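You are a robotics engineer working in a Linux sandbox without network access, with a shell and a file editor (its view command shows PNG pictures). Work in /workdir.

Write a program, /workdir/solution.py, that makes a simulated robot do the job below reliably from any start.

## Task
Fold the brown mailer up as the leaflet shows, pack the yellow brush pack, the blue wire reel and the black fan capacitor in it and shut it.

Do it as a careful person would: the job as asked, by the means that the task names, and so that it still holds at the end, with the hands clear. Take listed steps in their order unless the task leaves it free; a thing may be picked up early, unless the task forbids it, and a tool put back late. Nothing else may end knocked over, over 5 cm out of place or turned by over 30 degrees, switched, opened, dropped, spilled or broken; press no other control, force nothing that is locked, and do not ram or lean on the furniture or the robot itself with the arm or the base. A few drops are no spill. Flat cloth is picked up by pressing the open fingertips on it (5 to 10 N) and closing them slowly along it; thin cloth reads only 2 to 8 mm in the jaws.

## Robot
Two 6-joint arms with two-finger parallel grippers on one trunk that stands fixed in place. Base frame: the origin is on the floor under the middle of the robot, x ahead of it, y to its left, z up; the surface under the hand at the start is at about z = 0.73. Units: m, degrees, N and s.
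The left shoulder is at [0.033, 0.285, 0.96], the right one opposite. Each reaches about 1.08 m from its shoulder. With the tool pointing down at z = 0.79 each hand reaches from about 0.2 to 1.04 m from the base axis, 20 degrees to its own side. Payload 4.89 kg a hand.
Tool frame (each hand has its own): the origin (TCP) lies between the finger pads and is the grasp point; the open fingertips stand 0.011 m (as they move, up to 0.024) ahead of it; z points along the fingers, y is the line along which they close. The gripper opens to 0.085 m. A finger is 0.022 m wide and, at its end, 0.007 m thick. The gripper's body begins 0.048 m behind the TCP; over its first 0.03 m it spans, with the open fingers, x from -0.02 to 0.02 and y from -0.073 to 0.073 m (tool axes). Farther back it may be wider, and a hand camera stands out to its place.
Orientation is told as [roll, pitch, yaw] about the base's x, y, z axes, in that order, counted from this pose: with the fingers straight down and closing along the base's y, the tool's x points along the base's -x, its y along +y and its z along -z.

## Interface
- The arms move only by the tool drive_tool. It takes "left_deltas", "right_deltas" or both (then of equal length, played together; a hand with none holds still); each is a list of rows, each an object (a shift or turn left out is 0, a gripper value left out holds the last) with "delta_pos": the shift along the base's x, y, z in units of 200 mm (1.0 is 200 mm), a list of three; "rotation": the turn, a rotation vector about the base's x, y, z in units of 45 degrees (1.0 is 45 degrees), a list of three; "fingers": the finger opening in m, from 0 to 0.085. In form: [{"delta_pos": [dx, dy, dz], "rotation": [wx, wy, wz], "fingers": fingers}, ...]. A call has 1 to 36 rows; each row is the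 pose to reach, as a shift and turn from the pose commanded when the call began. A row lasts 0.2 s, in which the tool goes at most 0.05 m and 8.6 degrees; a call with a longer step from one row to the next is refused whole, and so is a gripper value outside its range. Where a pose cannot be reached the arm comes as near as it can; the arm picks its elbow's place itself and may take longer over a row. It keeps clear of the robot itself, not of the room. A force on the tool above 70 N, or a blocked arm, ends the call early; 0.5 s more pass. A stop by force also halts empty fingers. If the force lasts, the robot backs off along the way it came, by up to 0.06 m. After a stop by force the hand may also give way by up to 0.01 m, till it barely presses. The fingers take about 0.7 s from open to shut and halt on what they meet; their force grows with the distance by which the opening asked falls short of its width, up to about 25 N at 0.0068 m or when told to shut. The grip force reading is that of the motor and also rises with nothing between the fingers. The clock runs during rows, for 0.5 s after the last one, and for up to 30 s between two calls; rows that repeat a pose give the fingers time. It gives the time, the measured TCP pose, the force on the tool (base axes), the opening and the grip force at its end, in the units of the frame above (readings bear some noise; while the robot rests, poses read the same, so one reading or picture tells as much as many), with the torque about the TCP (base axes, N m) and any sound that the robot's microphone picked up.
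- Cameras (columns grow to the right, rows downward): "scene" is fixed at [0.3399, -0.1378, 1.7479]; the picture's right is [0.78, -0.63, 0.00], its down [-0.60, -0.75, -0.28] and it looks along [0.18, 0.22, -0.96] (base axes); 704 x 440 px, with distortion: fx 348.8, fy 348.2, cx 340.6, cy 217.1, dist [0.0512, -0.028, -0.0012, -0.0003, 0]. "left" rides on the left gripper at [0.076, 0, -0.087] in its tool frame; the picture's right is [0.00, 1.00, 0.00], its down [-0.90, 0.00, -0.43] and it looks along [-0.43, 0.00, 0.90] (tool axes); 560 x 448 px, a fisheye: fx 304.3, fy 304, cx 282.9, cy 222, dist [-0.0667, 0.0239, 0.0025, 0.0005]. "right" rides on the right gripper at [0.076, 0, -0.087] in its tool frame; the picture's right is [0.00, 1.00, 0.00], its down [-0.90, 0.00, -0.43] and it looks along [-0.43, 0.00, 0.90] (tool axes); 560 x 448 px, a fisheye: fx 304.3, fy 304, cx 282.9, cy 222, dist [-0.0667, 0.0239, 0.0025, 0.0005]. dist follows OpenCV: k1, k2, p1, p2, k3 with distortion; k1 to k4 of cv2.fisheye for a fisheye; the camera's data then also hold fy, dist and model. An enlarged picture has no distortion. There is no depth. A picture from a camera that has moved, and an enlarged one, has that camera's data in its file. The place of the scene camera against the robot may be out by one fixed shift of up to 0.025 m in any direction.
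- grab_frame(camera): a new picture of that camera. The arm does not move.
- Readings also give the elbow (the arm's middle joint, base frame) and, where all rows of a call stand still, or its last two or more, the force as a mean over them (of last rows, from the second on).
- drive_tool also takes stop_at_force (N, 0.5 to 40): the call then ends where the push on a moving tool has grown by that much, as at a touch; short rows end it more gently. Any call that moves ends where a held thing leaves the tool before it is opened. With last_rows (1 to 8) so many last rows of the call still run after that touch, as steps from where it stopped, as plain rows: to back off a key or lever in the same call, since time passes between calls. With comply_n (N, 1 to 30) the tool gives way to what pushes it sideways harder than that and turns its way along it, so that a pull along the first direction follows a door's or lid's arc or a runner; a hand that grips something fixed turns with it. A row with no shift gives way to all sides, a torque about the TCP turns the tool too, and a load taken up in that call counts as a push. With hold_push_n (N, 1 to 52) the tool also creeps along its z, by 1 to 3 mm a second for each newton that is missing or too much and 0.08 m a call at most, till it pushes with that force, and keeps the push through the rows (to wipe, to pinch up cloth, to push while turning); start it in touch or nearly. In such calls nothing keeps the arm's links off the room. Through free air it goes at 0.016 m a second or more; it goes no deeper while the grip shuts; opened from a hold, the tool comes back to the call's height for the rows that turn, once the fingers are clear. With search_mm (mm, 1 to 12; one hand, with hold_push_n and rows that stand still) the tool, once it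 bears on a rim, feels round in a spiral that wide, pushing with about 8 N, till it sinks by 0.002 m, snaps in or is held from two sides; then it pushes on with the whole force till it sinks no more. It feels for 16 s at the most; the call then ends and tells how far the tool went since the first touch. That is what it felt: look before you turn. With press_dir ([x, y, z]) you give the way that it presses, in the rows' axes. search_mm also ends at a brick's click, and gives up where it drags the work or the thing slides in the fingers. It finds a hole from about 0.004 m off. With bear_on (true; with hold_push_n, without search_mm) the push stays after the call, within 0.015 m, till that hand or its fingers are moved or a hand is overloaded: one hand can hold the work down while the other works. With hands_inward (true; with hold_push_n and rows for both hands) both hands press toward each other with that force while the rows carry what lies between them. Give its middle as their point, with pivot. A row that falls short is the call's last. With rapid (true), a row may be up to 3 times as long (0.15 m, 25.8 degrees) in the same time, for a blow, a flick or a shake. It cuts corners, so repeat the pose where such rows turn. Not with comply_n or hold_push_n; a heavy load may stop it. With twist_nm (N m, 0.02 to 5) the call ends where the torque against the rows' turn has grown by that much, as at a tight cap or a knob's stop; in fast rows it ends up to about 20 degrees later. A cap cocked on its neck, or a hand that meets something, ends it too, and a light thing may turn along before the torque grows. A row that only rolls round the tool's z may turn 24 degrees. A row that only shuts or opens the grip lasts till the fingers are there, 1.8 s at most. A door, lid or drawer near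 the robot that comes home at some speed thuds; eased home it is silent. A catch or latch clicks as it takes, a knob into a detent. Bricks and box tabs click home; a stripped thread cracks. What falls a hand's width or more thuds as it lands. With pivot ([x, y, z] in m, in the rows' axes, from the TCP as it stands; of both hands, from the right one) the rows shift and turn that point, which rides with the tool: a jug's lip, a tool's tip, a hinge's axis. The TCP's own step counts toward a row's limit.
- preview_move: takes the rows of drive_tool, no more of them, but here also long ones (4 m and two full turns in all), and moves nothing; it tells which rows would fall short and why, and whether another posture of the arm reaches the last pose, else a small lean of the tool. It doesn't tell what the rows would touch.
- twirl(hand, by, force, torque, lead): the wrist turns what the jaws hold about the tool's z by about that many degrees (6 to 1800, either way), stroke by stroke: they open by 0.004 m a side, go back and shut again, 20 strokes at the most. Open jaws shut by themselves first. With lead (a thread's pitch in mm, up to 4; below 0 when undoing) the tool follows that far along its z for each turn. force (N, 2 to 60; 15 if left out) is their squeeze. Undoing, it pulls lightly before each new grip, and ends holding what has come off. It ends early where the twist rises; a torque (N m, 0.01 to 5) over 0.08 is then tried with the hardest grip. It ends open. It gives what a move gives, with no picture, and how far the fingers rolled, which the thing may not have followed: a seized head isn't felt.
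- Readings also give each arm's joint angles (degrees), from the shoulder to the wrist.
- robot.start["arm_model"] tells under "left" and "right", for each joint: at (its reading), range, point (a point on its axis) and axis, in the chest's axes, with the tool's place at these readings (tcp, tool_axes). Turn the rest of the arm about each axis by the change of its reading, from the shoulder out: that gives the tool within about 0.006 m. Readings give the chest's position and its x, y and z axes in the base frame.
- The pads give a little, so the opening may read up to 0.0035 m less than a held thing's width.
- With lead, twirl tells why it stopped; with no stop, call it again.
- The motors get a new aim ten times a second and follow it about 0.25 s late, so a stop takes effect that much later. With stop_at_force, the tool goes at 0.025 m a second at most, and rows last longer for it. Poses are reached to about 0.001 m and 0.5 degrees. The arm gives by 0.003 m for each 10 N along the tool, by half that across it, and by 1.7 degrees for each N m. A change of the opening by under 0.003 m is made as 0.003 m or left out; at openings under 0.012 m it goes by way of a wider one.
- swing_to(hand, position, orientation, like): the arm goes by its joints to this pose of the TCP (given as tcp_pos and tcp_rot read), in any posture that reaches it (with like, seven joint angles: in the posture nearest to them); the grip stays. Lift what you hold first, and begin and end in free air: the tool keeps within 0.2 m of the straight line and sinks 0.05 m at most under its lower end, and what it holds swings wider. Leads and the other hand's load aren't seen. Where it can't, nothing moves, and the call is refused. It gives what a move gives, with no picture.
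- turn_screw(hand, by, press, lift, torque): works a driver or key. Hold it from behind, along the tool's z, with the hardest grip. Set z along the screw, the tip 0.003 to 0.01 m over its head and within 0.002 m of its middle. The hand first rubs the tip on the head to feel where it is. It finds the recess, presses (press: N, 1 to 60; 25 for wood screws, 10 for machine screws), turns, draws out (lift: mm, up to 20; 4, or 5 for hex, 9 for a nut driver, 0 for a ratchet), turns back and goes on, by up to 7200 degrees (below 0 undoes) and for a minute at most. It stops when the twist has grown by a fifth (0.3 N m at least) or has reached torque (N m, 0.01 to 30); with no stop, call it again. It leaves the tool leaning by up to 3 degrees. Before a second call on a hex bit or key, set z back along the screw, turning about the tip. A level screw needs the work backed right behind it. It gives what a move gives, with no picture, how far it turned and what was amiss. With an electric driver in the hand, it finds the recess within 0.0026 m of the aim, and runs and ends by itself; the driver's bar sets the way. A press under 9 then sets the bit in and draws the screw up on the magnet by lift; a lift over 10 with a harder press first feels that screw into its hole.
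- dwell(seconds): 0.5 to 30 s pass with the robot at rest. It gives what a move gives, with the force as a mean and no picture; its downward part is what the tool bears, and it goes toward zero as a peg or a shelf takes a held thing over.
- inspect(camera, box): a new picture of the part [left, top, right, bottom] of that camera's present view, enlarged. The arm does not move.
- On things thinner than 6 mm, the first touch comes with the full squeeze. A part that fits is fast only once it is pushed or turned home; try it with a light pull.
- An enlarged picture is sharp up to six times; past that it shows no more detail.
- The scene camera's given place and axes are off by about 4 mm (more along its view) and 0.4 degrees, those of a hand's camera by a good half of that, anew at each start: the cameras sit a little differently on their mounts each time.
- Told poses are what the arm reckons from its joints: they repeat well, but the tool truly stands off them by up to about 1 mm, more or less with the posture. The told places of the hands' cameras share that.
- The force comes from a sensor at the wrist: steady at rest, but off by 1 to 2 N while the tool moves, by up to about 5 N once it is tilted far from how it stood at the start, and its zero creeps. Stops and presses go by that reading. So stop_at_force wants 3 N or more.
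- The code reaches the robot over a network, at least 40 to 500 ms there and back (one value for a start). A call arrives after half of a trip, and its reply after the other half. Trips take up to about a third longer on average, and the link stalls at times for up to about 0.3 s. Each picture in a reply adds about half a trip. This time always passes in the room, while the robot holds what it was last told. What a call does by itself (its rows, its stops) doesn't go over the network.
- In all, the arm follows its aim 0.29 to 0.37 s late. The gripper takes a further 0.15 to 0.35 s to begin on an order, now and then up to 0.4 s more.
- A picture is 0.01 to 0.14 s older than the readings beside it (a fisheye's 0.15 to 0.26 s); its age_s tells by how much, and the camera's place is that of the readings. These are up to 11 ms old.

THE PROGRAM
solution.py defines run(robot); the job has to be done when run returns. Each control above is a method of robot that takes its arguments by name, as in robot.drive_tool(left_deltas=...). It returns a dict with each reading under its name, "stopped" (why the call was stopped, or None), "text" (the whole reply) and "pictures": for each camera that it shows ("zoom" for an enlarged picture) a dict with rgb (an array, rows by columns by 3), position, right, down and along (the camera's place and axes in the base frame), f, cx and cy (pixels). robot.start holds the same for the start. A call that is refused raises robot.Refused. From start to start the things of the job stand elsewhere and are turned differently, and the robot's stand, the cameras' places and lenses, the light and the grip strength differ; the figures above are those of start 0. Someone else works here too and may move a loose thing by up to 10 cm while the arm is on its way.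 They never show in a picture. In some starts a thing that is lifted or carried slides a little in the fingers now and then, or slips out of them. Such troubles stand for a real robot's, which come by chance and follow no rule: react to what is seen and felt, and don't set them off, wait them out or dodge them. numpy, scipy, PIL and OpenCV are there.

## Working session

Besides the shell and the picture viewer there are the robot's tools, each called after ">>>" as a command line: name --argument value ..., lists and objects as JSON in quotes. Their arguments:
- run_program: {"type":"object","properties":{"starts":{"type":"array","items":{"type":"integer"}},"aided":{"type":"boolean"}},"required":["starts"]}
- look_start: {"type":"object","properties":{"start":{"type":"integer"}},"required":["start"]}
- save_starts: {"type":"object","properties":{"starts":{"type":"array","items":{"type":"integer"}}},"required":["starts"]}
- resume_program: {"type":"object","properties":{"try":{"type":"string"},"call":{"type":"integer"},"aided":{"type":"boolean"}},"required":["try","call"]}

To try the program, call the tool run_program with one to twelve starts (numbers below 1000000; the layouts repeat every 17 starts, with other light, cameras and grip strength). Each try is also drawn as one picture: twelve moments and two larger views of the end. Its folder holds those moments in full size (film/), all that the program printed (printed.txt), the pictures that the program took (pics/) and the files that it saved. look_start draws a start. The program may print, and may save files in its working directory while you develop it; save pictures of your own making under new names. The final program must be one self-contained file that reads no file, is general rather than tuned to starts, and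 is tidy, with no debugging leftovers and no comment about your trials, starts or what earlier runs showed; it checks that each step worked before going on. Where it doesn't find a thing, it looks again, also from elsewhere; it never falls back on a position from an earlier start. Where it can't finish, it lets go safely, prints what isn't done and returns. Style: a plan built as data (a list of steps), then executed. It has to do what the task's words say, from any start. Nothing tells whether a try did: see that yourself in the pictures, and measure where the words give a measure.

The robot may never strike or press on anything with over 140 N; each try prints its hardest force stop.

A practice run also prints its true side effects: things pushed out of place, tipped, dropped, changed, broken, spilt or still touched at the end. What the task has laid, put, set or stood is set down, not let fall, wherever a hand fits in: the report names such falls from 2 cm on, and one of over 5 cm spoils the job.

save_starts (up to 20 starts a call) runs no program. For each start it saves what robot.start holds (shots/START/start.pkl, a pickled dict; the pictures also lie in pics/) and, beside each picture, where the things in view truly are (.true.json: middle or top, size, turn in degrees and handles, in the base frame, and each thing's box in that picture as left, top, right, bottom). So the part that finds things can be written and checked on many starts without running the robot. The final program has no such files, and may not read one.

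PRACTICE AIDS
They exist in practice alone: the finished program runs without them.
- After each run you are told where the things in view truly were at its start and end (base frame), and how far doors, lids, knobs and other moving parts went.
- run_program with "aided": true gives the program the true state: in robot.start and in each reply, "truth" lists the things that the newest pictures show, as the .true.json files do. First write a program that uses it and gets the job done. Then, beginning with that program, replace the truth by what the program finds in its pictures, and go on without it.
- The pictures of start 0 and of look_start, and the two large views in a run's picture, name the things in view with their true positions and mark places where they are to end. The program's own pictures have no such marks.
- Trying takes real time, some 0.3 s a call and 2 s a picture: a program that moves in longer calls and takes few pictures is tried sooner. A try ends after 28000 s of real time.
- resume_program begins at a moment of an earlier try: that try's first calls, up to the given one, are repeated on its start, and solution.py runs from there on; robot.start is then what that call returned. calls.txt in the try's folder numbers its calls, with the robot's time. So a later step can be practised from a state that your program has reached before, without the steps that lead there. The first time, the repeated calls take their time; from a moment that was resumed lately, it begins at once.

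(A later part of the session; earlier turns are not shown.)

>>> run_program --starts '[9]' --aided true

```text
start 9: the program ran to its end; ended at 10 s after 13 calls; force stops 0; side effects: none; picture: runs/002_start9/film.png
truly, at the start (base frame, m): brown mailer middle [0.672, 0.056, 0.731], turned -121.0 degrees; yellow brush pack middle [0.614, -0.311, 0.738], turned 55.0 degrees; brown mailer inside top [0.676, 0.054, 0.733], turned -121.0 degrees; blue wire reel middle [0.79, -0.274, 0.738], turned 4.0 degrees; black fan capacitor middle [0.682, 0.325, 0.738], turned 142.0 degrees; brown mailer right inner wall middle [0.559, -0.131, 0.731], turned to 0.0 degrees (shut 90.0, open 0.0); brown mailer right wall top middle [0.579, -0.098, 0.731], turned to 0.0 degrees (shut 90.0, open 0.0); brown mailer right outer wall middle [0.6, -0.064, 0.731], turned to 0.0 degrees (shut 90.0, open 0.0); brown mailer right back ear middle [0.691, -0.105, 0.731], turned to 0.0 degrees (shut 90.0, open 0.0); brown mailer right front ear middle [0.521, -0.003, 0.731], turned to -0.0 degrees (shut 90.0, open 0.0); brown mailer front wall middle [0.586, 0.108, 0.731], turned to 0.0 degrees (shut 90.0, open 0.0); brown mailer left front ear middle [0.654, 0.218, 0.731], turned to -0.0 degrees (shut 90.0, open 0.0); brown mailer right lid wing middle [0.782, -0.149, 0.731], turned to 0.0 degrees (shut 90.0, open 0.0); brown mailer left outer wall middle [0.744, 0.176, 0.731], turned to 0.0 degrees (shut 90.0, open 0.0); brown mailer left wall top middle [0.765, 0.21, 0.731], turned to 0.0 degrees (shut 90.0, open 0.0); brown mailer left inner wall middle [0.785, 0.244, 0.731], turned to 0.0 degrees (shut 90.0, open 0.0)
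truly, at the end (base frame, m): brown mailer middle [0.672, 0.056, 0.731], turned -121.0 degrees; yellow brush pack middle [0.614, -0.311, 0.738], turned 55.0 degrees; brown mailer inside top [0.676, 0.054, 0.733], turned -121.0 degrees; blue wire reel middle [0.79, -0.274, 0.738], turned 4.0 degrees; black fan capacitor middle [0.682, 0.325, 0.738], turned 142.0 degrees; brown mailer lid middle [0.843, -0.047, 0.731], turned to -0.0 degrees (shut 90.0, open 0.0); brown mailer back wall middle [0.758, 0.004, 0.731], turned to -0.0 degrees (shut 90.0, open 0.0); brown mailer right lid wing middle [0.782, -0.149, 0.731], turned to 0.0 degrees (shut 90.0, open 0.0); brown mailer tuck flap middle [0.925, -0.096, 0.731], turned to -0.0 degrees (shut 90.0, open 0.0); brown mailer right back ear middle [0.691, -0.105, 0.731], turned to 0.0 degrees (shut 90.0, open 0.0); brown mailer left lid wing middle [0.905, 0.056, 0.731], turned to 0.0 degrees (shut 90.0, open 0.0); brown mailer left back ear middle [0.824, 0.115, 0.731], turned to 0.0 degrees (shut 90.0, open 0.0); brown mailer right outer wall middle [0.6, -0.064, 0.731], turned to 0.0 degrees (shut 90.0, open 0.0); brown mailer left outer wall middle [0.744, 0.176, 0.731], turned to 0.0 degrees (shut 90.0, open 0.0); brown mailer right wall top middle [0.579, -0.098, 0.731], turned to 0.0 degrees (shut 90.0, open 0.0); leaflet middle [1.124, -0.021, 0.863], turned -92.0 degrees
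truly, parts that move: brown mailer right inner wall turns from 90 (shut) to 0 (open) degrees: 0 at the start, 0 to 0 on the way, 0 at the end; brown mailer right wall top turns from 90 (shut) to 0 (open) degrees: 0 at the start, 0 to 0 on the way, 0 at the end; brown mailer right outer wall turns from 90 (shut) to 0 (open) degrees: 0 at the start, 0 to 0 on the way, 0 at the end; brown mailer right back ear turns from 90 (shut) to 0 (open) degrees: 0 at the start, 0 to 0 on the way, 0 at the end; brown mailer right front ear turns from 90 (shut) to 0 (open) degrees: -0 at the start, -0 to -0 on the way, -0 at the end; brown mailer front wall turns from 90 (shut) to 0 (open) degrees: 0 at the start, 0 to 0 on the way, 0 at the end; brown mailer left front ear turns from 90 (shut) to 0 (open) degrees: -0 at the start, -0 to -0 on the way, -0 at the end; brown mailer right lid wing turns from 90 (shut) to 0 (open) degrees: 0 at the start, 0 to 0 on the way, 0 at the end
wn': array([ 0.3352, -0.002 ,  0.9421]), 'along': array([ 9.421e-01, -6.000e-04, -3.352e-01]), 'f': 802.4, 'cx': 289.5, 'cy': 561.8, 'age_s': 0.19, 'rgb': (560, 560, 3)}
d2 zoom {'position': array([ 0.7344, -0.0505,  0.958 ]), 'right': array([0.0012, 1.    , 0.0017]), 'down': array([ 0.3352, -0.002 ,  0.9421]), 'along': array([ 9.421e-01, -5.000e-04, -3.352e-01]), 'f': 704.6, 'cx': 7.4, 'cy': 558.2, 'age_s': 0.191, 'rgb': (560, 560, 3)}
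d3 zoom {'position': array([ 0.7344, -0.0505,  0.958 ]), 'right': array([0.0013, 1.    , 0.0017]), 'down': array([ 0.3352, -0.002 ,  0.9421]), 'along': array([ 9.421e-01, -6.000e-04, -3.352e-01]), 'f': 778.5, 'cx': 567.1, 'cy': 253.9, 'age_s': 0.185, 'rgb': (560, 560, 3)}
d4 zoom {'position': array([ 0.7344, -0.0505,  0.958 ]), 'right': array([0.0013, 1.    , 0.0016]), 'down': array([ 0.3352, -0.002 ,  0.9421]), 'along': array([ 9.421e-01, -6.000e-04, -3.352e-01]), 'f': 888.4, 'cx': 289.5, 'cy': 253.8, 'age_s': 0.189, 'rgb': (560, 560, 3)}
d5 zoom {'position': array([ 0.7344, -0.0505,  0.958 ]), 'right': array([0.0013, 1.    , 0.0016]), 'down': array([ 0.3352, -0.002 ,  0.9421]), 'along': array([ 9.421e-01, -6.000e-04, -3.352e-01]), 'f': 791.3, 'cx': 7.6, 'cy': 253.7, 'age_s': 0.197, 'rgb': (560, 560, 3)}
clock: 10.3
left_tcp_pos: [0.4997, 0.3999, 1.0002]
left_tcp_rot: [0.0, 0.0, 0.0]
left_contact_force: [-0.2, -0.2, -0.1]
left_wrist_torque: [0.03, -0.03, 0.0]
left_gripper_width: 0.0851
left_finger_force: 0.0
left_joint angles: [-15.1, -6.3, 0.0, 117.3, 111.0, 90.0, -15.1]
left_elbow: [0.0171, 0.4008, 1.382]
right_tcp_pos: [0.8101, -0.05, 0.9499]
right_tcp_rot: [0.1, -45.0, -0.1]
right_contact_force: [1.9, 1.2, 0.0]
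right_wrist_torque: [-0.12, 0.18, -0.08]
right_gripper_width: 0.0851
right_finger_force: 0.0
right_joint angles: [21.3, 41.3, 0.0, 83.9, 168.2, 104.9, 15.5]
right_elbow: [0.3191, -0.3111, 1.2792]
right joints allow a turn about the tool's z of: [160.0, -190.0]
chest position: [-0.0002, 0.0001, 0.96]
chest axes: [[1.0, 0.0, 0.0], [0.0, 1.0, 0.0], [0.0, 0.0, 1.0]]
dict_keys(['stopped', 'text', 'clock', 'left_tcp_pos', 'left_tcp_rot', 'left_contact_force', 'left_wrist_torque', 'left_gripper_width', 'left_finger_force', 'left_joint angles', 'left_elbow', 'right_tcp_pos', 'right_tcp_rot', 'right_contact_force', 'right_wrist_torque', 'right_gripper_width', 'right_finger_force', 'right_joint angles', 'right_elbow', "right joints allow a turn about the tool's z of", 'chest position', 'chest axes', 'truth', 'pictures'])
```

```bash
cd /workdir; ls runs/002_start9 runs/002_start9/*/; head -c 2500 runs/002_start9/printed.txt; cat runs/002_start9/calls.txt; ls
```

```text
runs/002_start9:
a_zoom.png
b_right.png
c_right.png
calls.txt
d0_zoom.png
d1_zoom.png
d2_zoom.png
d3_zoom.png
d4_zoom.png
d5_zoom.png
film
film.png
pics
printed.txt
solution.py

runs/002_start9/film/:
00_0s.png
01_0s.png
02_0s.png
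03_6s.png
04_6s.png
05_6s.png
06_6s.png
07_6s.png
08_6s.png
09_10s.png
10_10s.png
11_10s.png

runs/002_start9/pics/:
000_left.json
000_left.png
000_right.json
000_right.png
000_scene.json
000_scene.png
001_zoom.json
001_zoom.png
004_right.json
004_right.png
007_right.json
007_right.png
008_zoom.json
008_zoom.png
009_zoom.json
009_zoom.png
010_zoom.json
010_zoom.png
011_zoom.json
011_zoom.png
012_zoom.json
012_zoom.png
013_zoom.json
013_zoom.png
['Refused', 'start']
[{"name": "brown mailer", "centre": [0.672, 0.056, 0.731], "size": [0.206, 0.128, 0.003], "yaw": -121.0, "tilt": 0, "foot_top_z": [0.73, 0.733]}, {"name": "yellow brush pack", "centre": [0.614, -0.311, 0.738], "size": [0.04, 0.07, 0.016], "yaw": 55.0, "tilt": 0, "foot_top_z": [0.73, 0.746]}, {"name"
{'position': array([ 0.5511, -0.3042,  1.722 ]), 'right': array([ 0.9048, -0.4258,  0.    ]), 'down': array([-0.3963, -0.842 , -0.3661]), 'along': array([ 0.1559,  0.3313, -0.9306]), 'f': 457.3, 'cx': 340.6, 'cy': 217.1, 'fy': 456.4, 'dist': array([ 0.0512, -0.028 , -0.0012, -0.0003,  0.    ]), 'model': 'radial', 'age_s': 0.103, 'rgb': (440, 704, 3)}
a zoom {'position': array([ 0.5511, -0.3042,  1.722 ]), 'right': array([ 0.9048, -0.4258,  0.    ]), 'down': array([-0.3963, -0.842 , -0.3661]), 'along': array([ 0.1559,  0.3313, -0.9306]), 'f': 752.9, 'cx': 117.0, 'cy': 337.7, 'age_s': 0.1, 'rgb': (442, 704, 3)}
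1.65 times; it has an f, cx and cy of its own
clock: 1.9
left_tcp_pos: [0.5, 0.4004, 1.0001]
left_tcp_rot: [-0.3, -0.2, 0.1]
left_contact_force: [0.1, 0.2, -0.5]
left_wrist_torque: [-0.02, 0.0, 0.01]
left_gripper_width: 0.0851
left_finger_force: 0.0
left_joint angles: [-15.3, -6.4, 0.0, 117.4, 111.1, 89.7, -15.3]
left_elbow: [0.0159, 0.4009, 1.3819]
right_tcp_pos: [0.5274, -0.1896, 0.9773]
right_tcp_rot: [0.0, 0.0, 0.1]
right_contact_force: [0.5, 0.7, 0.4]
right_wrist_torque: [-0.1, 0.09, -0.02]
right_gripper_width: 0.0851
right_finger_force: 0.1
right_joint angles: [11.3, 6.3, 0.0, 108.2, 114.6, 90.0, 11.3]
right_elbow: [0.105, -0.404, 1.3819]
chest position: [-0.0002, 0.0001, 0.96]
chest axes: [[1.0, 0.0002, 0.0], [-0.0002, 1.0, 0.0], [0.0, 0.0, 1.0]]
clock: 3.7
left_tcp_pos: [0.4999, 0.4005, 1.0002]
left_tcp_rot: [0.0, 0.0, 0.1]
left_contact_force: [1.0, 0.3, 0.1]
left_wrist_torque: [-0.04, 0.15, 0.01]
left_gripper_width: 0.0851
left_finger_force: 0.1
left_joint angles: [-15.1, -6.3, 0.0, 117.3, 111.0, 90.0, -15.1]
left_elbow: [0.0171, 0.4008, 1.382]
right_tcp_pos: [0.8, 0.0001, 0.95]
right_tcp_rot: [-0.1, -24.8, -0.1]
right_contact_force: [1.4, 1.1, 0.7]
right_wrist_torque: [-0.14, 0.22, -0.05]
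right_gripper_width: 0.0851
right_finger_force: 0.1
right_joint angles: [23.3, 43.7, 0.0, 66.7, 133.3, 99.7, 21.4]
right_elbow: [0.327, -0.297, 1.2667]
chest position: [-0.0001, 0.0002, 0.96]
chest axes: [[1.0, 0.0003, 0.0], [-0.0003, 1.0, 0.0], [0.0, 0.0, 1.0]]
b right {'position': array([ 6.942e-01, -3.000e-04,  9.967e-01]), 'right': array1 0.1 s inspect
2 1.9 s swing_to
3 3.7 s swing_to
4 4.0 s grab_frame
5 5.9 s swing_to
6 6.1 s grab_frame
7 6.5 s inspect
8 7.0 s inspect
9 7.5 s inspect
10 8.0 s inspect
11 8.5 s inspect
12 8.9 s inspect
13 10.3 s drive_tool
m1.png
m2.png
pics
runs
shots
show_truth.py
solution.py
start0
```

View /workdir/runs/002_start9/film.png

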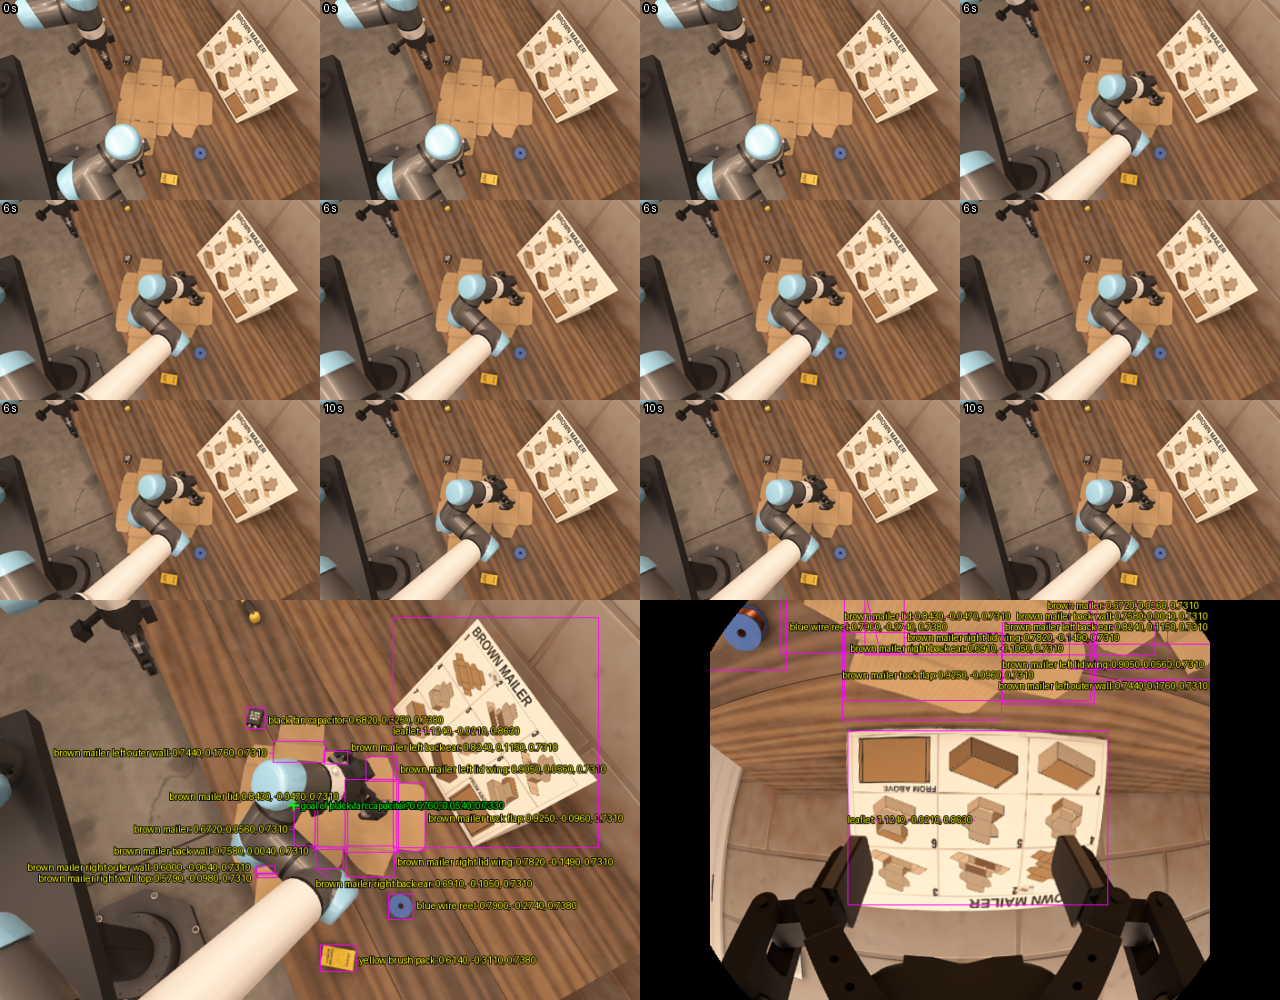

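```bash
cd /workdir; cat > solution.py <<'E'
import numpy as np, json
from PIL import Image
def run(robot):
    def sv(r,n):
        for k,p in r['pictures'].items():
            Image.fromarray(p['rgb']).save(f'{n}_{k}.png')
    r=robot.swing_to(hand='left',position=[0.5,0.45,1.0],orientation=[0,0,0])
    r=robot.swing_to(hand='right',position=[0.85,-0.03,1.08],orientation=[0,-45,0])
    r=robot.grab_frame(camera='right'); sv(r,'c')
    r=robot.swing_to(hand='right',position=[0.88,-0.03,1.02],orientation=[0,-60,0])
    r=robot.grab_frame(camera='right'); sv(r,'c2')
    from PIL import Image as I
    k=0
    for y in (0,80,160,240):
      for x in (120,230,340):
        r=robot.inspect(camera='right',box=[x,y,x+120,y+110]); sv(r,f'd{k}'); k+=1
    r=robot.swing_to(hand='right',position=[0.5,-0.45,1.0],orientation=[0,0,0])
    r=robot.grab_frame(camera='scene'); sv(r,'s')
    k=0
    for y in (115,200,280):
      for x in (240,350):
        r=robot.inspect(camera='scene',box=[x,y,x+130,y+85]); sv(r,f'e{k}'); k+=1
    r=robot.inspect(camera='scene',box=[200,110,500,360]); sv(r,'f')
E
```

```text
(no output)
```

>>> run_program --starts '[9]'

```text
start 9: the program ran to its end; ended at 18 s after 26 calls; force stops 0; side effects: none; picture: runs/003_start9/film.png
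truly, at the start (base frame, m): brown mailer middle [0.672, 0.056, 0.731], turned -121.0 degrees; yellow brush pack middle [0.614, -0.311, 0.738], turned 55.0 degrees; brown mailer inside top [0.676, 0.054, 0.733], turned -121.0 degrees; blue wire reel middle [0.79, -0.274, 0.738], turned 4.0 degrees; black fan capacitor middle [0.682, 0.325, 0.738], turned 142.0 degrees; brown mailer right inner wall middle [0.559, -0.131, 0.731], turned to 0.0 degrees (shut 90.0, open 0.0); brown mailer right wall top middle [0.579, -0.098, 0.731], turned to 0.0 degrees (shut 90.0, open 0.0); brown mailer right outer wall middle [0.6, -0.064, 0.731], turned to 0.0 degrees (shut 90.0, open 0.0); brown mailer right back ear middle [0.691, -0.105, 0.731], turned to 0.0 degrees (shut 90.0, open 0.0); brown mailer right front ear middle [0.521, -0.003, 0.731], turned to -0.0 degrees (shut 90.0, open 0.0); brown mailer front wall middle [0.586, 0.108, 0.731], turned to 0.0 degrees (shut 90.0, open 0.0); brown mailer left front ear middle [0.654, 0.218, 0.731], turned to -0.0 degrees (shut 90.0, open 0.0); brown mailer right lid wing middle [0.782, -0.149, 0.731], turned to 0.0 degrees (shut 90.0, open 0.0); brown mailer left outer wall middle [0.744, 0.176, 0.731], turned to 0.0 degrees (shut 90.0, open 0.0); brown mailer left wall top middle [0.765, 0.21, 0.731], turned to 0.0 degrees (shut 90.0, open 0.0); brown mailer left inner wall middle [0.785, 0.244, 0.731], turned to 0.0 degrees (shut 90.0, open 0.0)
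truly, at the end (base frame, m): brown mailer middle [0.672, 0.056, 0.731], turned -121.0 degrees; yellow brush pack middle [0.614, -0.311, 0.738], turned 55.0 degrees; brown mailer inside top [0.676, 0.054, 0.733], turned -121.0 degrees; blue wire reel middle [0.79, -0.274, 0.738], turned 4.0 degrees; black fan capacitor middle [0.682, 0.325, 0.738], turned 142.0 degrees; brown mailer left front ear middle [0.654, 0.218, 0.731], turned to -0.0 degrees (shut 90.0, open 0.0); brown mailer right inner wall middle [0.559, -0.131, 0.731], turned to 0.0 degrees (shut 90.0, open 0.0); brown mailer left inner wall middle [0.785, 0.244, 0.731], turned to 0.0 degrees (shut 90.0, open 0.0); brown mailer front wall middle [0.586, 0.108, 0.731], turned to 0.0 degrees (shut 90.0, open 0.0); brown mailer left wall top middle [0.765, 0.21, 0.731], turned to 0.0 degrees (shut 90.0, open 0.0)
truly, parts that move: brown mailer right inner wall turns from 90 (shut) to 0 (open) degrees: 0 at the start, 0 to 0 on the way, 0 at the end; brown mailer right wall top turns from 90 (shut) to 0 (open) degrees: 0 at the start, 0 to 0 on the way, 0 at the end; brown mailer right outer wall turns from 90 (shut) to 0 (open) degrees: 0 at the start, 0 to 0 on the way, 0 at the end; brown mailer right back ear turns from 90 (shut) to 0 (open) degrees: 0 at the start, 0 to 0 on the way, 0 at the end; brown mailer right front ear turns from 90 (shut) to 0 (open) degrees: -0 at the start, -0 to -0 on the way, -0 at the end; brown mailer front wall turns from 90 (shut) to 0 (open) degrees: 0 at the start, 0 to 0 on the way, 0 at the end; brown mailer left front ear turns from 90 (shut) to 0 (open) degrees: -0 at the start, -0 to -0 on the way, -0 at the end; brown mailer right lid wing turns from 90 (shut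) to 0 (open) degrees: 0 at the start, 0 to 0 on the way, 0 at the end
```

```bash
cd /workdir/runs/003_start9; python3 -c "
from PIL import Image
W=Image.new('RGB',(560*3,560*4))
for i in range(12): W.paste(Image.open(f'd{i}_zoom.png'),(560*(i%3),560*(i//3)))
W.rotate(180).save('../../m1.png')
Image.open('c2_right.png').rotate(180).resize((1120,896),Image.LANCZOS).save('../../m2.png')
"
```

```text
(no output)
```

View /workdir/m1.png

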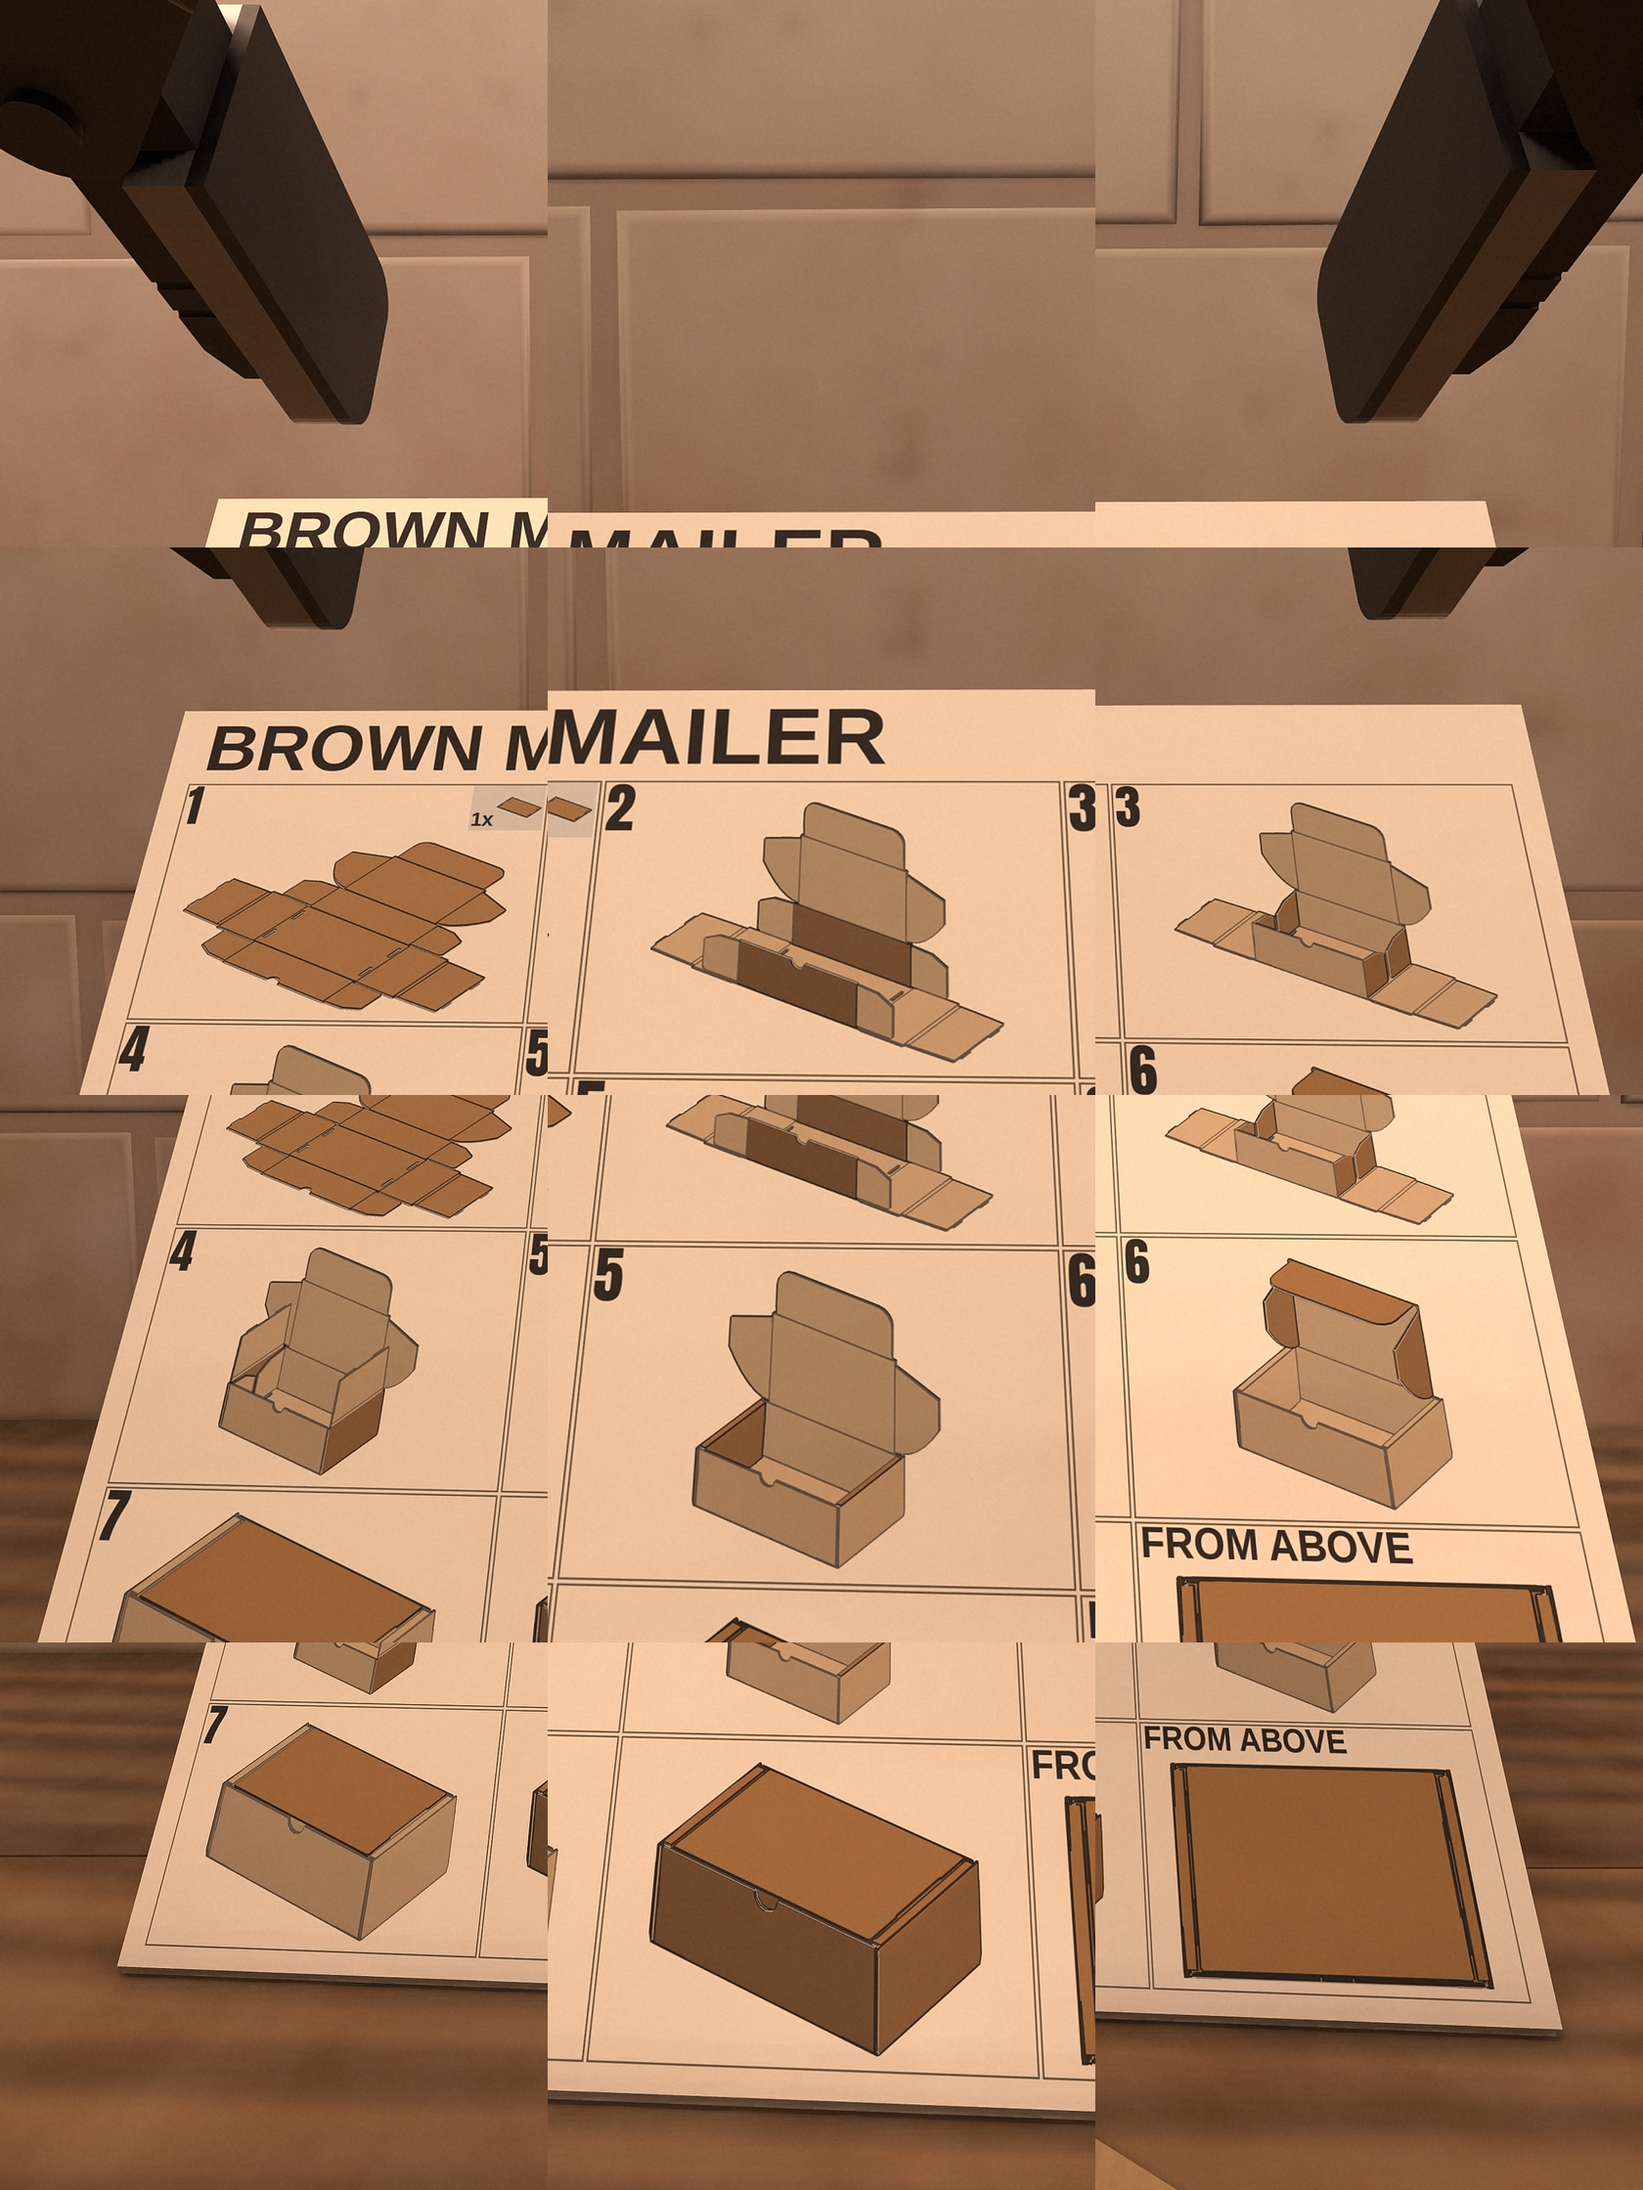

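View /workdir/runs/003_start9/f_zoom.png

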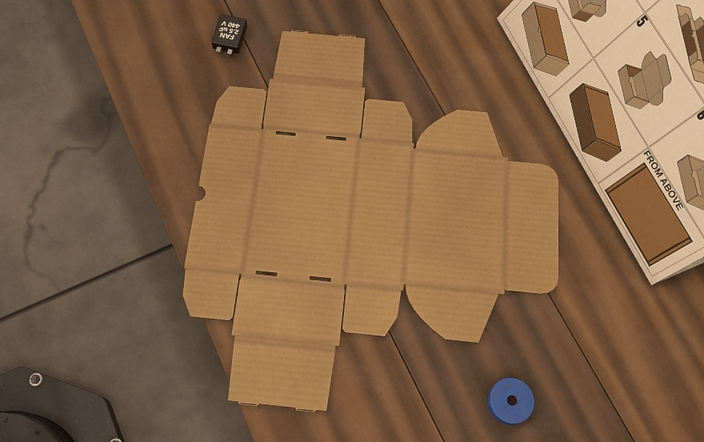

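```bash
cd /workdir; cat > geom.py <<'E'
import json,glob,numpy as np,collections
acc=collections.defaultdict(lambda: collections.defaultdict(list))
for s in range(17):
    seen={}
    for f in glob.glob(f'shots/{s}/pics/*.true.json'):
        for t in json.load(open(f))['things']: seen[t['name']]=t
    m=seen['brown mailer']; c=np.array(m['centre']); a=np.radians(m['yaw'])
    # refine yaw
    if 'brown mailer left inner wall' in seen:
        d=c-np.array(seen['brown mailer left inner wall']['centre']); a=np.arctan2(d[1],d[0])
    R=np.array([[np.cos(a),np.sin(a),0],[-np.sin(a),np.cos(a),0],[0,0,1]])
    for n,t in seen.items():
        for k in ('centre','pivot','top'):
            if k in t: acc[n][k].append(R@(np.array(t[k])-c))
        if 'handles' in t:
            for i,h in enumerate(t['handles']): acc[n][f'h{i}'].append(R@(np.array(h)-c))
        if 'axis' in t: acc[n]['axis'].append(R@np.array(t['axis'])/1000)
    print(s,np.degrees(a).round(1),{n:(R@(np.array(seen[n]['centre'])-c)*1000).round()[:2].tolist() for n in ('yellow brush pack','blue wire reel','black fan capacitor','leaflet') if n in seen}, set(seen)-set(k for k in seen if 'mailer' in k))
for n in sorted(acc):
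    print(n,{k:((np.mean(v,0)*1000).round(1).tolist(),len(v)) for k,v in acc[n].items()})
E
python3 geom.py; python3 -c "import mujoco" ; pip list 2>/dev/null; which gcc g++ cc
```

```text
0 -54.1 {'yellow brush pack': [290.0, -262.0], 'blue wire reel': [358.0, -120.0], 'black fan capacitor': [-208.0, 169.0]} {'black fan capacitor', 'yellow brush pack', 'blue wire reel'}
1 -81.4 {'yellow brush pack': [392.0, -99.0], 'blue wire reel': [347.0, 85.0], 'black fan capacitor': [-307.0, 112.0]} {'black fan capacitor', 'yellow brush pack', 'blue wire reel'}
2 -70.0 {'yellow brush pack': [349.0, -104.0], 'blue wire reel': [325.0, -7.0], 'black fan capacitor': [-276.0, 200.0]} {'black fan capacitor', 'yellow brush pack', 'blue wire reel'}
3 -115.6 {'yellow brush pack': [335.0, 156.0], 'blue wire reel': [307.0, 303.0], 'black fan capacitor': [-277.0, -63.0]} {'black fan capacitor', 'yellow brush pack', 'blue wire reel'}
4 -89.7 {'yellow brush pack': [349.0, -23.0], 'blue wire reel': [296.0, 73.0], 'black fan capacitor': [-314.0, 61.0]} {'black fan capacitor', 'yellow brush pack', 'blue wire reel'}
5 -76.0 {'yellow brush pack': [380.0, -39.0], 'blue wire reel': [350.0, 78.0], 'black fan capacitor': [-281.0, 183.0]} {'black fan capacitor', 'yellow brush pack', 'blue wire reel'}
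6 -119.0 {'yellow brush pack': [313.0, 140.0], 'blue wire reel': [179.0, 250.0], 'black fan capacitor': [-335.0, -124.0]} {'black fan capacitor', 'yellow brush pack', 'blue wire reel'}
7 -97.9 {'yellow brush pack': [355.0, -56.0], 'blue wire reel': [344.0, 91.0], 'black fan capacitor': [-322.0, -100.0]} {'black fan capacitor', 'yellow brush pack', 'blue wire reel'}
8 -48.9 {'yellow brush pack': [237.0, -285.0], 'blue wire reel': [322.0, -198.0], 'black fan capacitor': [-214.0, 153.0]} {'black fan capacitor', 'yellow brush pack', 'blue wire reel'}
9 -121.0 {'yellow brush pack': [344.0, 139.0], 'blue wire reel': [222.0, 271.0], 'black fan capacitor': [-236.0, -130.0]} {'black fan capacitor', 'yellow brush pack', 'blue wire reel'}
10 -58.1 {'yellow brush pack': [294.0, -285.0], 'blue wire reel': [345.0, -163.0], 'black fan capacitor': [-244.0, 120.0]} {'black fan capacitor', 'yellow brush pack', 'blue wire reel'}
11 -100.0 {'yellow brush pack': [284.0, 82.0], 'blue wire reel': [225.0, 162.0], 'black fan capacitor': [-403.0, -65.0]} {'black fan capacitor', 'yellow brush pack', 'blue wire reel'}
12 -73.9 {'yellow brush pack': [325.0, -148.0], 'blue wire reel': [351.0, 2.0], 'black fan capacitor': [-367.0, 83.0]} {'black fan capacitor', 'yellow brush pack', 'blue wire reel'}
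13 -121.2 {'yellow brush pack': [357.0, 127.0], 'blue wire reel': [247.0, 252.0], 'black fan capacitor': [-273.0, -168.0]} {'black fan capacitor', 'yellow brush pack', 'blue wire reel'}
14 -84.5 {'yellow brush pack': [307.0, -26.0], 'blue wire reel': [349.0, 108.0], 'black fan capacitor': [-367.0, 94.0]} {'black fan capacitor', 'yellow brush pack', 'blue wire reel'}
15 -31.0 {'yellow brush pack': [142.0, -409.0], 'blue wire reel': [250.0, -326.0], 'black fan capacitor': [-226.0, 228.0]} {'black fan capacitor', 'yellow brush pack', 'blue wire reel'}
16 -142.0 {'yellow brush pack': [234.0, 274.0], 'blue wire reel': [173.0, 389.0], 'black fan capacitor': [-135.0, -222.0]} {'black fan capacitor', 'yellow brush pack', 'blue wire reel'}
black fan capacitor {'centre': ([-281.4, 31.4, 7.0], 17)}
blue wire reel {'centre': ([293.6, 73.5, 7.0], 17)}
brown mailer {'centre': ([0.0, 0.0, 0.0], 17)}
brown mailer back wall {'centre': ([-0.5, 100.7, 0.0], 10), 'pivot': ([-0.5, 64.0, 0.0], 10), 'axis': ([1.0, 0.0, 0.0], 10)}
brown mailer front wall {'centre': ([-0.1, -100.3, 0.0], 14), 'pivot': ([-0.2, -63.9, 0.0], 14), 'axis': ([-1.0, -0.0, 0.0], 14)}
brown mailer inside {'top': ([-0.1, 4.1, 2.0], 17)}
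brown mailer left back ear {'centre': ([-129.4, 99.1, 0.0], 15), 'pivot': ([-100.2, 101.2, 0.0], 15), 'h0': ([-152.1, 95.0, 0.0], 15), 'axis': ([-0.0, 1.0, 0.0], 15)}
brown mailer left front ear {'centre': ([-129.0, -99.3, 0.0], 15), 'pivot': ([-100.1, -101.2, 0.0], 15), 'h0': ([-152.2, -95.4, 0.0], 15), 'axis': ([-0.0, 1.0, 0.0], 15)}
brown mailer left inner wall {'centre': ([-219.4, -0.0, 0.0], 15), 'pivot': ([-183.3, -0.1, 0.0], 15), 'h0': ([-247.7, -0.2, 0.0], 15), 'axis': ([-0.0, 1.0, 0.0], 15)}
brown mailer left lid wing {'centre': ([-119.9, 199.8, 0.0], 7), 'pivot': ([-92.6, 197.7, 0.0], 7), 'h0': ([-148.4, 212.6, 0.0], 7), 'axis': ([-0.0, 1.0, 0.0], 7)}
brown mailer left outer wall {'centre': ([-140.3, -0.2, 0.0], 17), 'pivot': ([-103.6, -0.2, 0.0], 17), 'axis': ([-0.0, 1.0, 0.0], 17)}
brown mailer left wall top {'centre': ([-180.1, 0.0, 0.0], 16), 'pivot': ([-176.6, -0.1, 0.0], 16), 'axis': ([-0.0, 1.0, 0.0], 16)}
brown mailer lid {'centre': ([-0.7, 199.4, 0.0], 5), 'pivot': ([-0.4, 137.1, 0.0], 5), 'axis': ([1.0, 0.0, 0.0], 5)}
brown mailer right back ear {'centre': ([128.5, 99.3, 0.0], 10), 'pivot': ([99.5, 101.4, 0.0], 10), 'h0': ([151.8, 95.2, 0.0], 10), 'axis': ([0.0, -1.0, 0.0], 10)}
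brown mailer right front ear {'centre': ([128.9, -99.1, 0.0], 11), 'pivot': ([99.7, -101.3, 0.0], 11), 'h0': ([151.8, -95.0, 0.0], 11), 'axis': ([0.0, -1.0, 0.0], 11)}
brown mailer right inner wall {'centre': ([218.9, 0.3, 0.0], 16), 'pivot': ([182.8, 0.3, 0.0], 16), 'h0': ([247.1, 0.3, 0.0], 16), 'axis': ([0.0, -1.0, 0.0], 16)}
brown mailer right lid wing {'centre': ([119.1, 200.0, 0.0], 6), 'pivot': ([91.7, 197.7, 0.0], 6), 'h0': ([147.7, 212.6, 0.0], 6), 'axis': ([0.0, -1.0, 0.0], 6)}
brown mailer right outer wall {'centre': ([140.0, 0.3, 0.0], 13), 'pivot': ([103.0, 0.1, 0.0], 13), 'axis': ([0.0, -1.0, 0.0], 13)}
brown mailer right wall top {'centre': ([179.7, 0.3, 0.0], 14), 'pivot': ([176.2, 0.3, 0.0], 14), 'axis': ([0.0, -1.0, 0.0], 14)}
brown mailer tuck flap {'centre': ([-0.6, 294.7, 0.0], 3), 'pivot': ([-0.6, 261.4, 0.0], 3), 'h0': ([-0.8, 319.5, 0.0], 3), 'axis': ([1.0, 0.0, 0.0], 3)}
yellow brush pack {'centre': ([311.0, -47.9, 7.0], 17)}which: no gcc in (/usr/local/sbin:/usr/local/bin:/usr/sbin:/usr/bin:/sbin:/bin)
which: no g++ in (/usr/local/sbin:/usr/local/bin:/usr/sbin:/usr/bin:/sbin:/bin)
which: no cc in (/usr/local/sbin:/usr/local/bin:/usr/sbin:/usr/bin:/sbin:/bin)
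```

```bash
cd /workdir; python3 -c "
import importlib.metadata as m
print(sorted((d.metadata['Name'],d.version) for d in m.distributions()))"; python3 -c "import mujoco; print(mujoco.__version__)"; echo rc $?
```

```text
[('PyOpenGL', '3.1.10'), ('absl-py', '2.2.2'), ('etils', '1.12.0'), ('fsspec', '2024.12.0'), ('glfw', '2.10.0'), ('importlib_resources', '6.4.4'), ('mujoco', '3.10.0'), ('numpy', '2.3.5'), ('opencv-python-headless', '4.12.0.88'), ('pillow', '12.3.0'), ('scipy', '1.16.1'), ('typing_extensions', '4.15.0'), ('zipp', '3.21.0')]
3.10.0
rc 0
```

```bash
cd /workdir; cat > solution.py <<'E'
import numpy as np, json, pickle
from PIL import Image
def run(robot):
    out=[]
    def sv(r,n):
        for k,p in r['pictures'].items():
            out.append((n,p))
    tr={t['name']:t for t in robot.start['truth']}
    print(tr['brown mailer'])
    r=robot.swing_to(hand='left',position=[0.5,0.5,1.0],orientation=[0,0,0])
    r=robot.swing_to(hand='right',position=[0.5,-0.45,1.0],orientation=[0,0,0])
    r=robot.grab_frame(camera='scene'); sv(r,'s')
    for y in range(80,300,60):
      for x in range(220,420,95):
        r=robot.inspect(camera='scene',box=[x,y,x+117,y+73]); sv(r,f'e')
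    for (x,y) in [(0.50,-0.05),(0.50,0.2),(0.78,0.08)]:
        r=robot.swing_to(hand='right',position=[x+0.03,y,0.90],orientation=[0,25,0])
        r=robot.grab_frame(camera='right'); sv(r,'h')
        for b in ([100,40,280,184],[280,40,460,184],[100,150,280,294],[280,150,460,294]):
            r=robot.inspect(camera='right',box=b); sv(r,'hz')
    # look at other gripper from the side
    r=robot.swing_to(hand='left',position=[0.6,0.12,0.95],orientation=[0,0,0])if False else None
    pickle.dump(out,open('pp.pkl','wb'))
E
```

```text
(no output)
```

>>> run_program --starts '[4]' --aided true

```text
start 4: the program crashed; ended at 16 s after 28 calls; force stops 0; side effects: none; picture: runs/004_start4/film.png
truly, at the start (base frame, m): brown mailer middle [0.53, 0.081, 0.731], turned -90.0 degrees; yellow brush pack middle [0.509, -0.268, 0.738], turned -179.0 degrees; brown mailer inside top [0.534, 0.081, 0.733], turned -90.0 degrees; blue wire reel middle [0.604, -0.215, 0.738], turned -136.0 degrees; black fan capacitor middle [0.59, 0.395, 0.738], turned 106.0 degrees; brown mailer right inner wall middle [0.531, -0.138, 0.731], turned to 0.0 degrees (shut 90.0, open 0.0); brown mailer right back ear middle [0.63, -0.047, 0.731], turned to 0.0 degrees (shut 90.0, open 0.0); brown mailer right wall top middle [0.531, -0.099, 0.731], turned to 0.0 degrees (shut 90.0, open 0.0); brown mailer right lid wing middle [0.73, -0.037, 0.731], turned to 0.0 degrees (shut 90.0, open 0.0); brown mailer right outer wall middle [0.531, -0.059, 0.731], turned to 0.0 degrees (shut 90.0, open 0.0); brown mailer left outer wall middle [0.529, 0.221, 0.731], turned to 0.0 degrees (shut 90.0, open 0.0); brown mailer left wall top middle [0.529, 0.261, 0.731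], turned to 0.0 degrees (shut 90.0, open 0.0); brown mailer left front ear middle [0.43, 0.21, 0.731], turned to -0.0 degrees (shut 90.0, open 0.0); brown mailer left inner wall middle [0.529, 0.3, 0.731], turned to 0.0 degrees (shut 90.0, open 0.0); brown mailer left back ear middle [0.628, 0.211, 0.731], turned to 0.0 degrees (shut 90.0, open 0.0); brown mailer front wall middle [0.429, 0.081, 0.731], turned to 0.0 degrees (shut 90.0, open 0.0)
truly, at the end (base frame, m): brown mailer middle [0.53, 0.081, 0.731], turned -90.0 degrees; yellow brush pack middle [0.509, -0.268, 0.738], turned -179.0 degrees; brown mailer inside top [0.534, 0.081, 0.733], turned -90.0 degrees; blue wire reel middle [0.604, -0.215, 0.738], turned -136.0 degrees; black fan capacitor middle [0.59, 0.395, 0.738], turned 106.0 degrees; brown mailer left outer wall middle [0.529, 0.221, 0.731], turned to 0.0 degrees (shut 90.0, open 0.0); brown mailer left wall top middle [0.529, 0.261, 0.731], turned to 0.0 degrees (shut 90.0, open 0.0); brown mailer left back ear middle [0.628, 0.211, 0.731], turned to 0.0 degrees (shut 90.0, open 0.0); brown mailer left inner wall middle [0.529, 0.3, 0.731], turned to 0.0 degrees (shut 90.0, open 0.0); brown mailer left front ear middle [0.43, 0.21, 0.731], turned to -0.0 degrees (shut 90.0, open 0.0); brown mailer back wall middle [0.63, 0.082, 0.731], turned to -0.0 degrees (shut 90.0, open 0.0); brown mailer front wall middle [0.429, 0.081, 0.731], turned to 0.0 degrees (shut 90.0, open 0.0); brown mailer left lid wing middle [0.729, 0.202, 0.731], turned to 0.0 degrees (shut 90.0, open 0.0); brown mailer lid middle [0.729, 0.082, 0.731], turned to 0.0 degrees (shut 90.0, open 0.0); brown mailer right outer wall middle [0.531, -0.059, 0.731], turned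 to 0.0 degrees (shut 90.0, open 0.0); brown mailer right back ear middle [0.63, -0.047, 0.731], turned to 0.0 degrees (shut 90.0, open 0.0)
truly, parts that move: brown mailer right inner wall turns from 90 (shut) to 0 (open) degrees: 0 at the start, 0 to 0 on the way, 0 at the end; brown mailer right back ear turns from 90 (shut) to 0 (open) degrees: 0 at the start, 0 to 0 on the way, 0 at the end; brown mailer right wall top turns from 90 (shut) to 0 (open) degrees: 0 at the start, 0 to 0 on the way, 0 at the end; brown mailer right lid wing turns from 90 (shut) to 0 (open) degrees: 0 at the start, 0 to 0 on the way, 0 at the end; brown mailer right outer wall turns from 90 (shut) to 0 (open) degrees: 0 at the start, 0 to 0 on the way, 0 at the end; brown mailer left outer wall turns from 90 (shut) to 0 (open) degrees: 0 at the start, 0 to 0 on the way, 0 at the end; brown mailer left wall top turns from 90 (shut) to 0 (open) degrees: 0 at the start, 0 to 0 on the way, 0 at the end; brown mailer left front ear turns from 90 (shut) to 0 (open) degrees: -0 at the start, -0 to -0 on the way, -0 at the end
{'name': 'brown mailer', 'centre': [0.53, 0.081, 0.731], 'size': [0.206, 0.128, 0.003], 'yaw': -90.0, 'tilt': 0, 'foot_top_z': [0.73, 0.733]}
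Traceback (most recent call last):
  File "solution.py", line 17, in run
    r=robot.swing_to(hand='right',position=[x+0.03,y,0.90],orientation=[0,25,0])
Refused: it found no way there; nothing moved
```

```bash
cd /workdir; python3 - <<'E'
s=open('solution.py').read()
s=s.replace("""    for (x,y) in [(0.50,-0.05),(0.50,0.2),(0.78,0.08)]:
        r=robot.swing_to(hand='right',position=[x+0.03,y,0.90],orientation=[0,25,0])
        r=robot.grab_frame(camera='right'); sv(r,'h')
        for b in ([100,40,280,184],[280,40,460,184],[100,150,280,294],[280,150,460,294]):
            r=robot.inspect(camera='right',box=b); sv(r,'hz')
""","""    for (h,x,y) in [('right',0.53,-0.06),('right',0.76,0.0),('right',0.5,-0.45),('left',0.53,0.22),('left',0.76,0.15)]:
        try: r=robot.swing_to(hand=h,position=[x+0.03,y,0.90],orientation=[0,20,0])
        except robot.Refused as e: print(h,x,y,e); continue
        if y<-0.4: continue
        r=robot.grab_frame(camera=h); sv(r,'h')
        for b in ([100,40,280,184],[280,40,460,184],[100,150,280,294],[280,150,460,294]):
            r=robot.inspect(camera=h,box=b); sv(r,'hz')
""")
open('solution.py','w').write(s)
E
```

```text
(no output)
```

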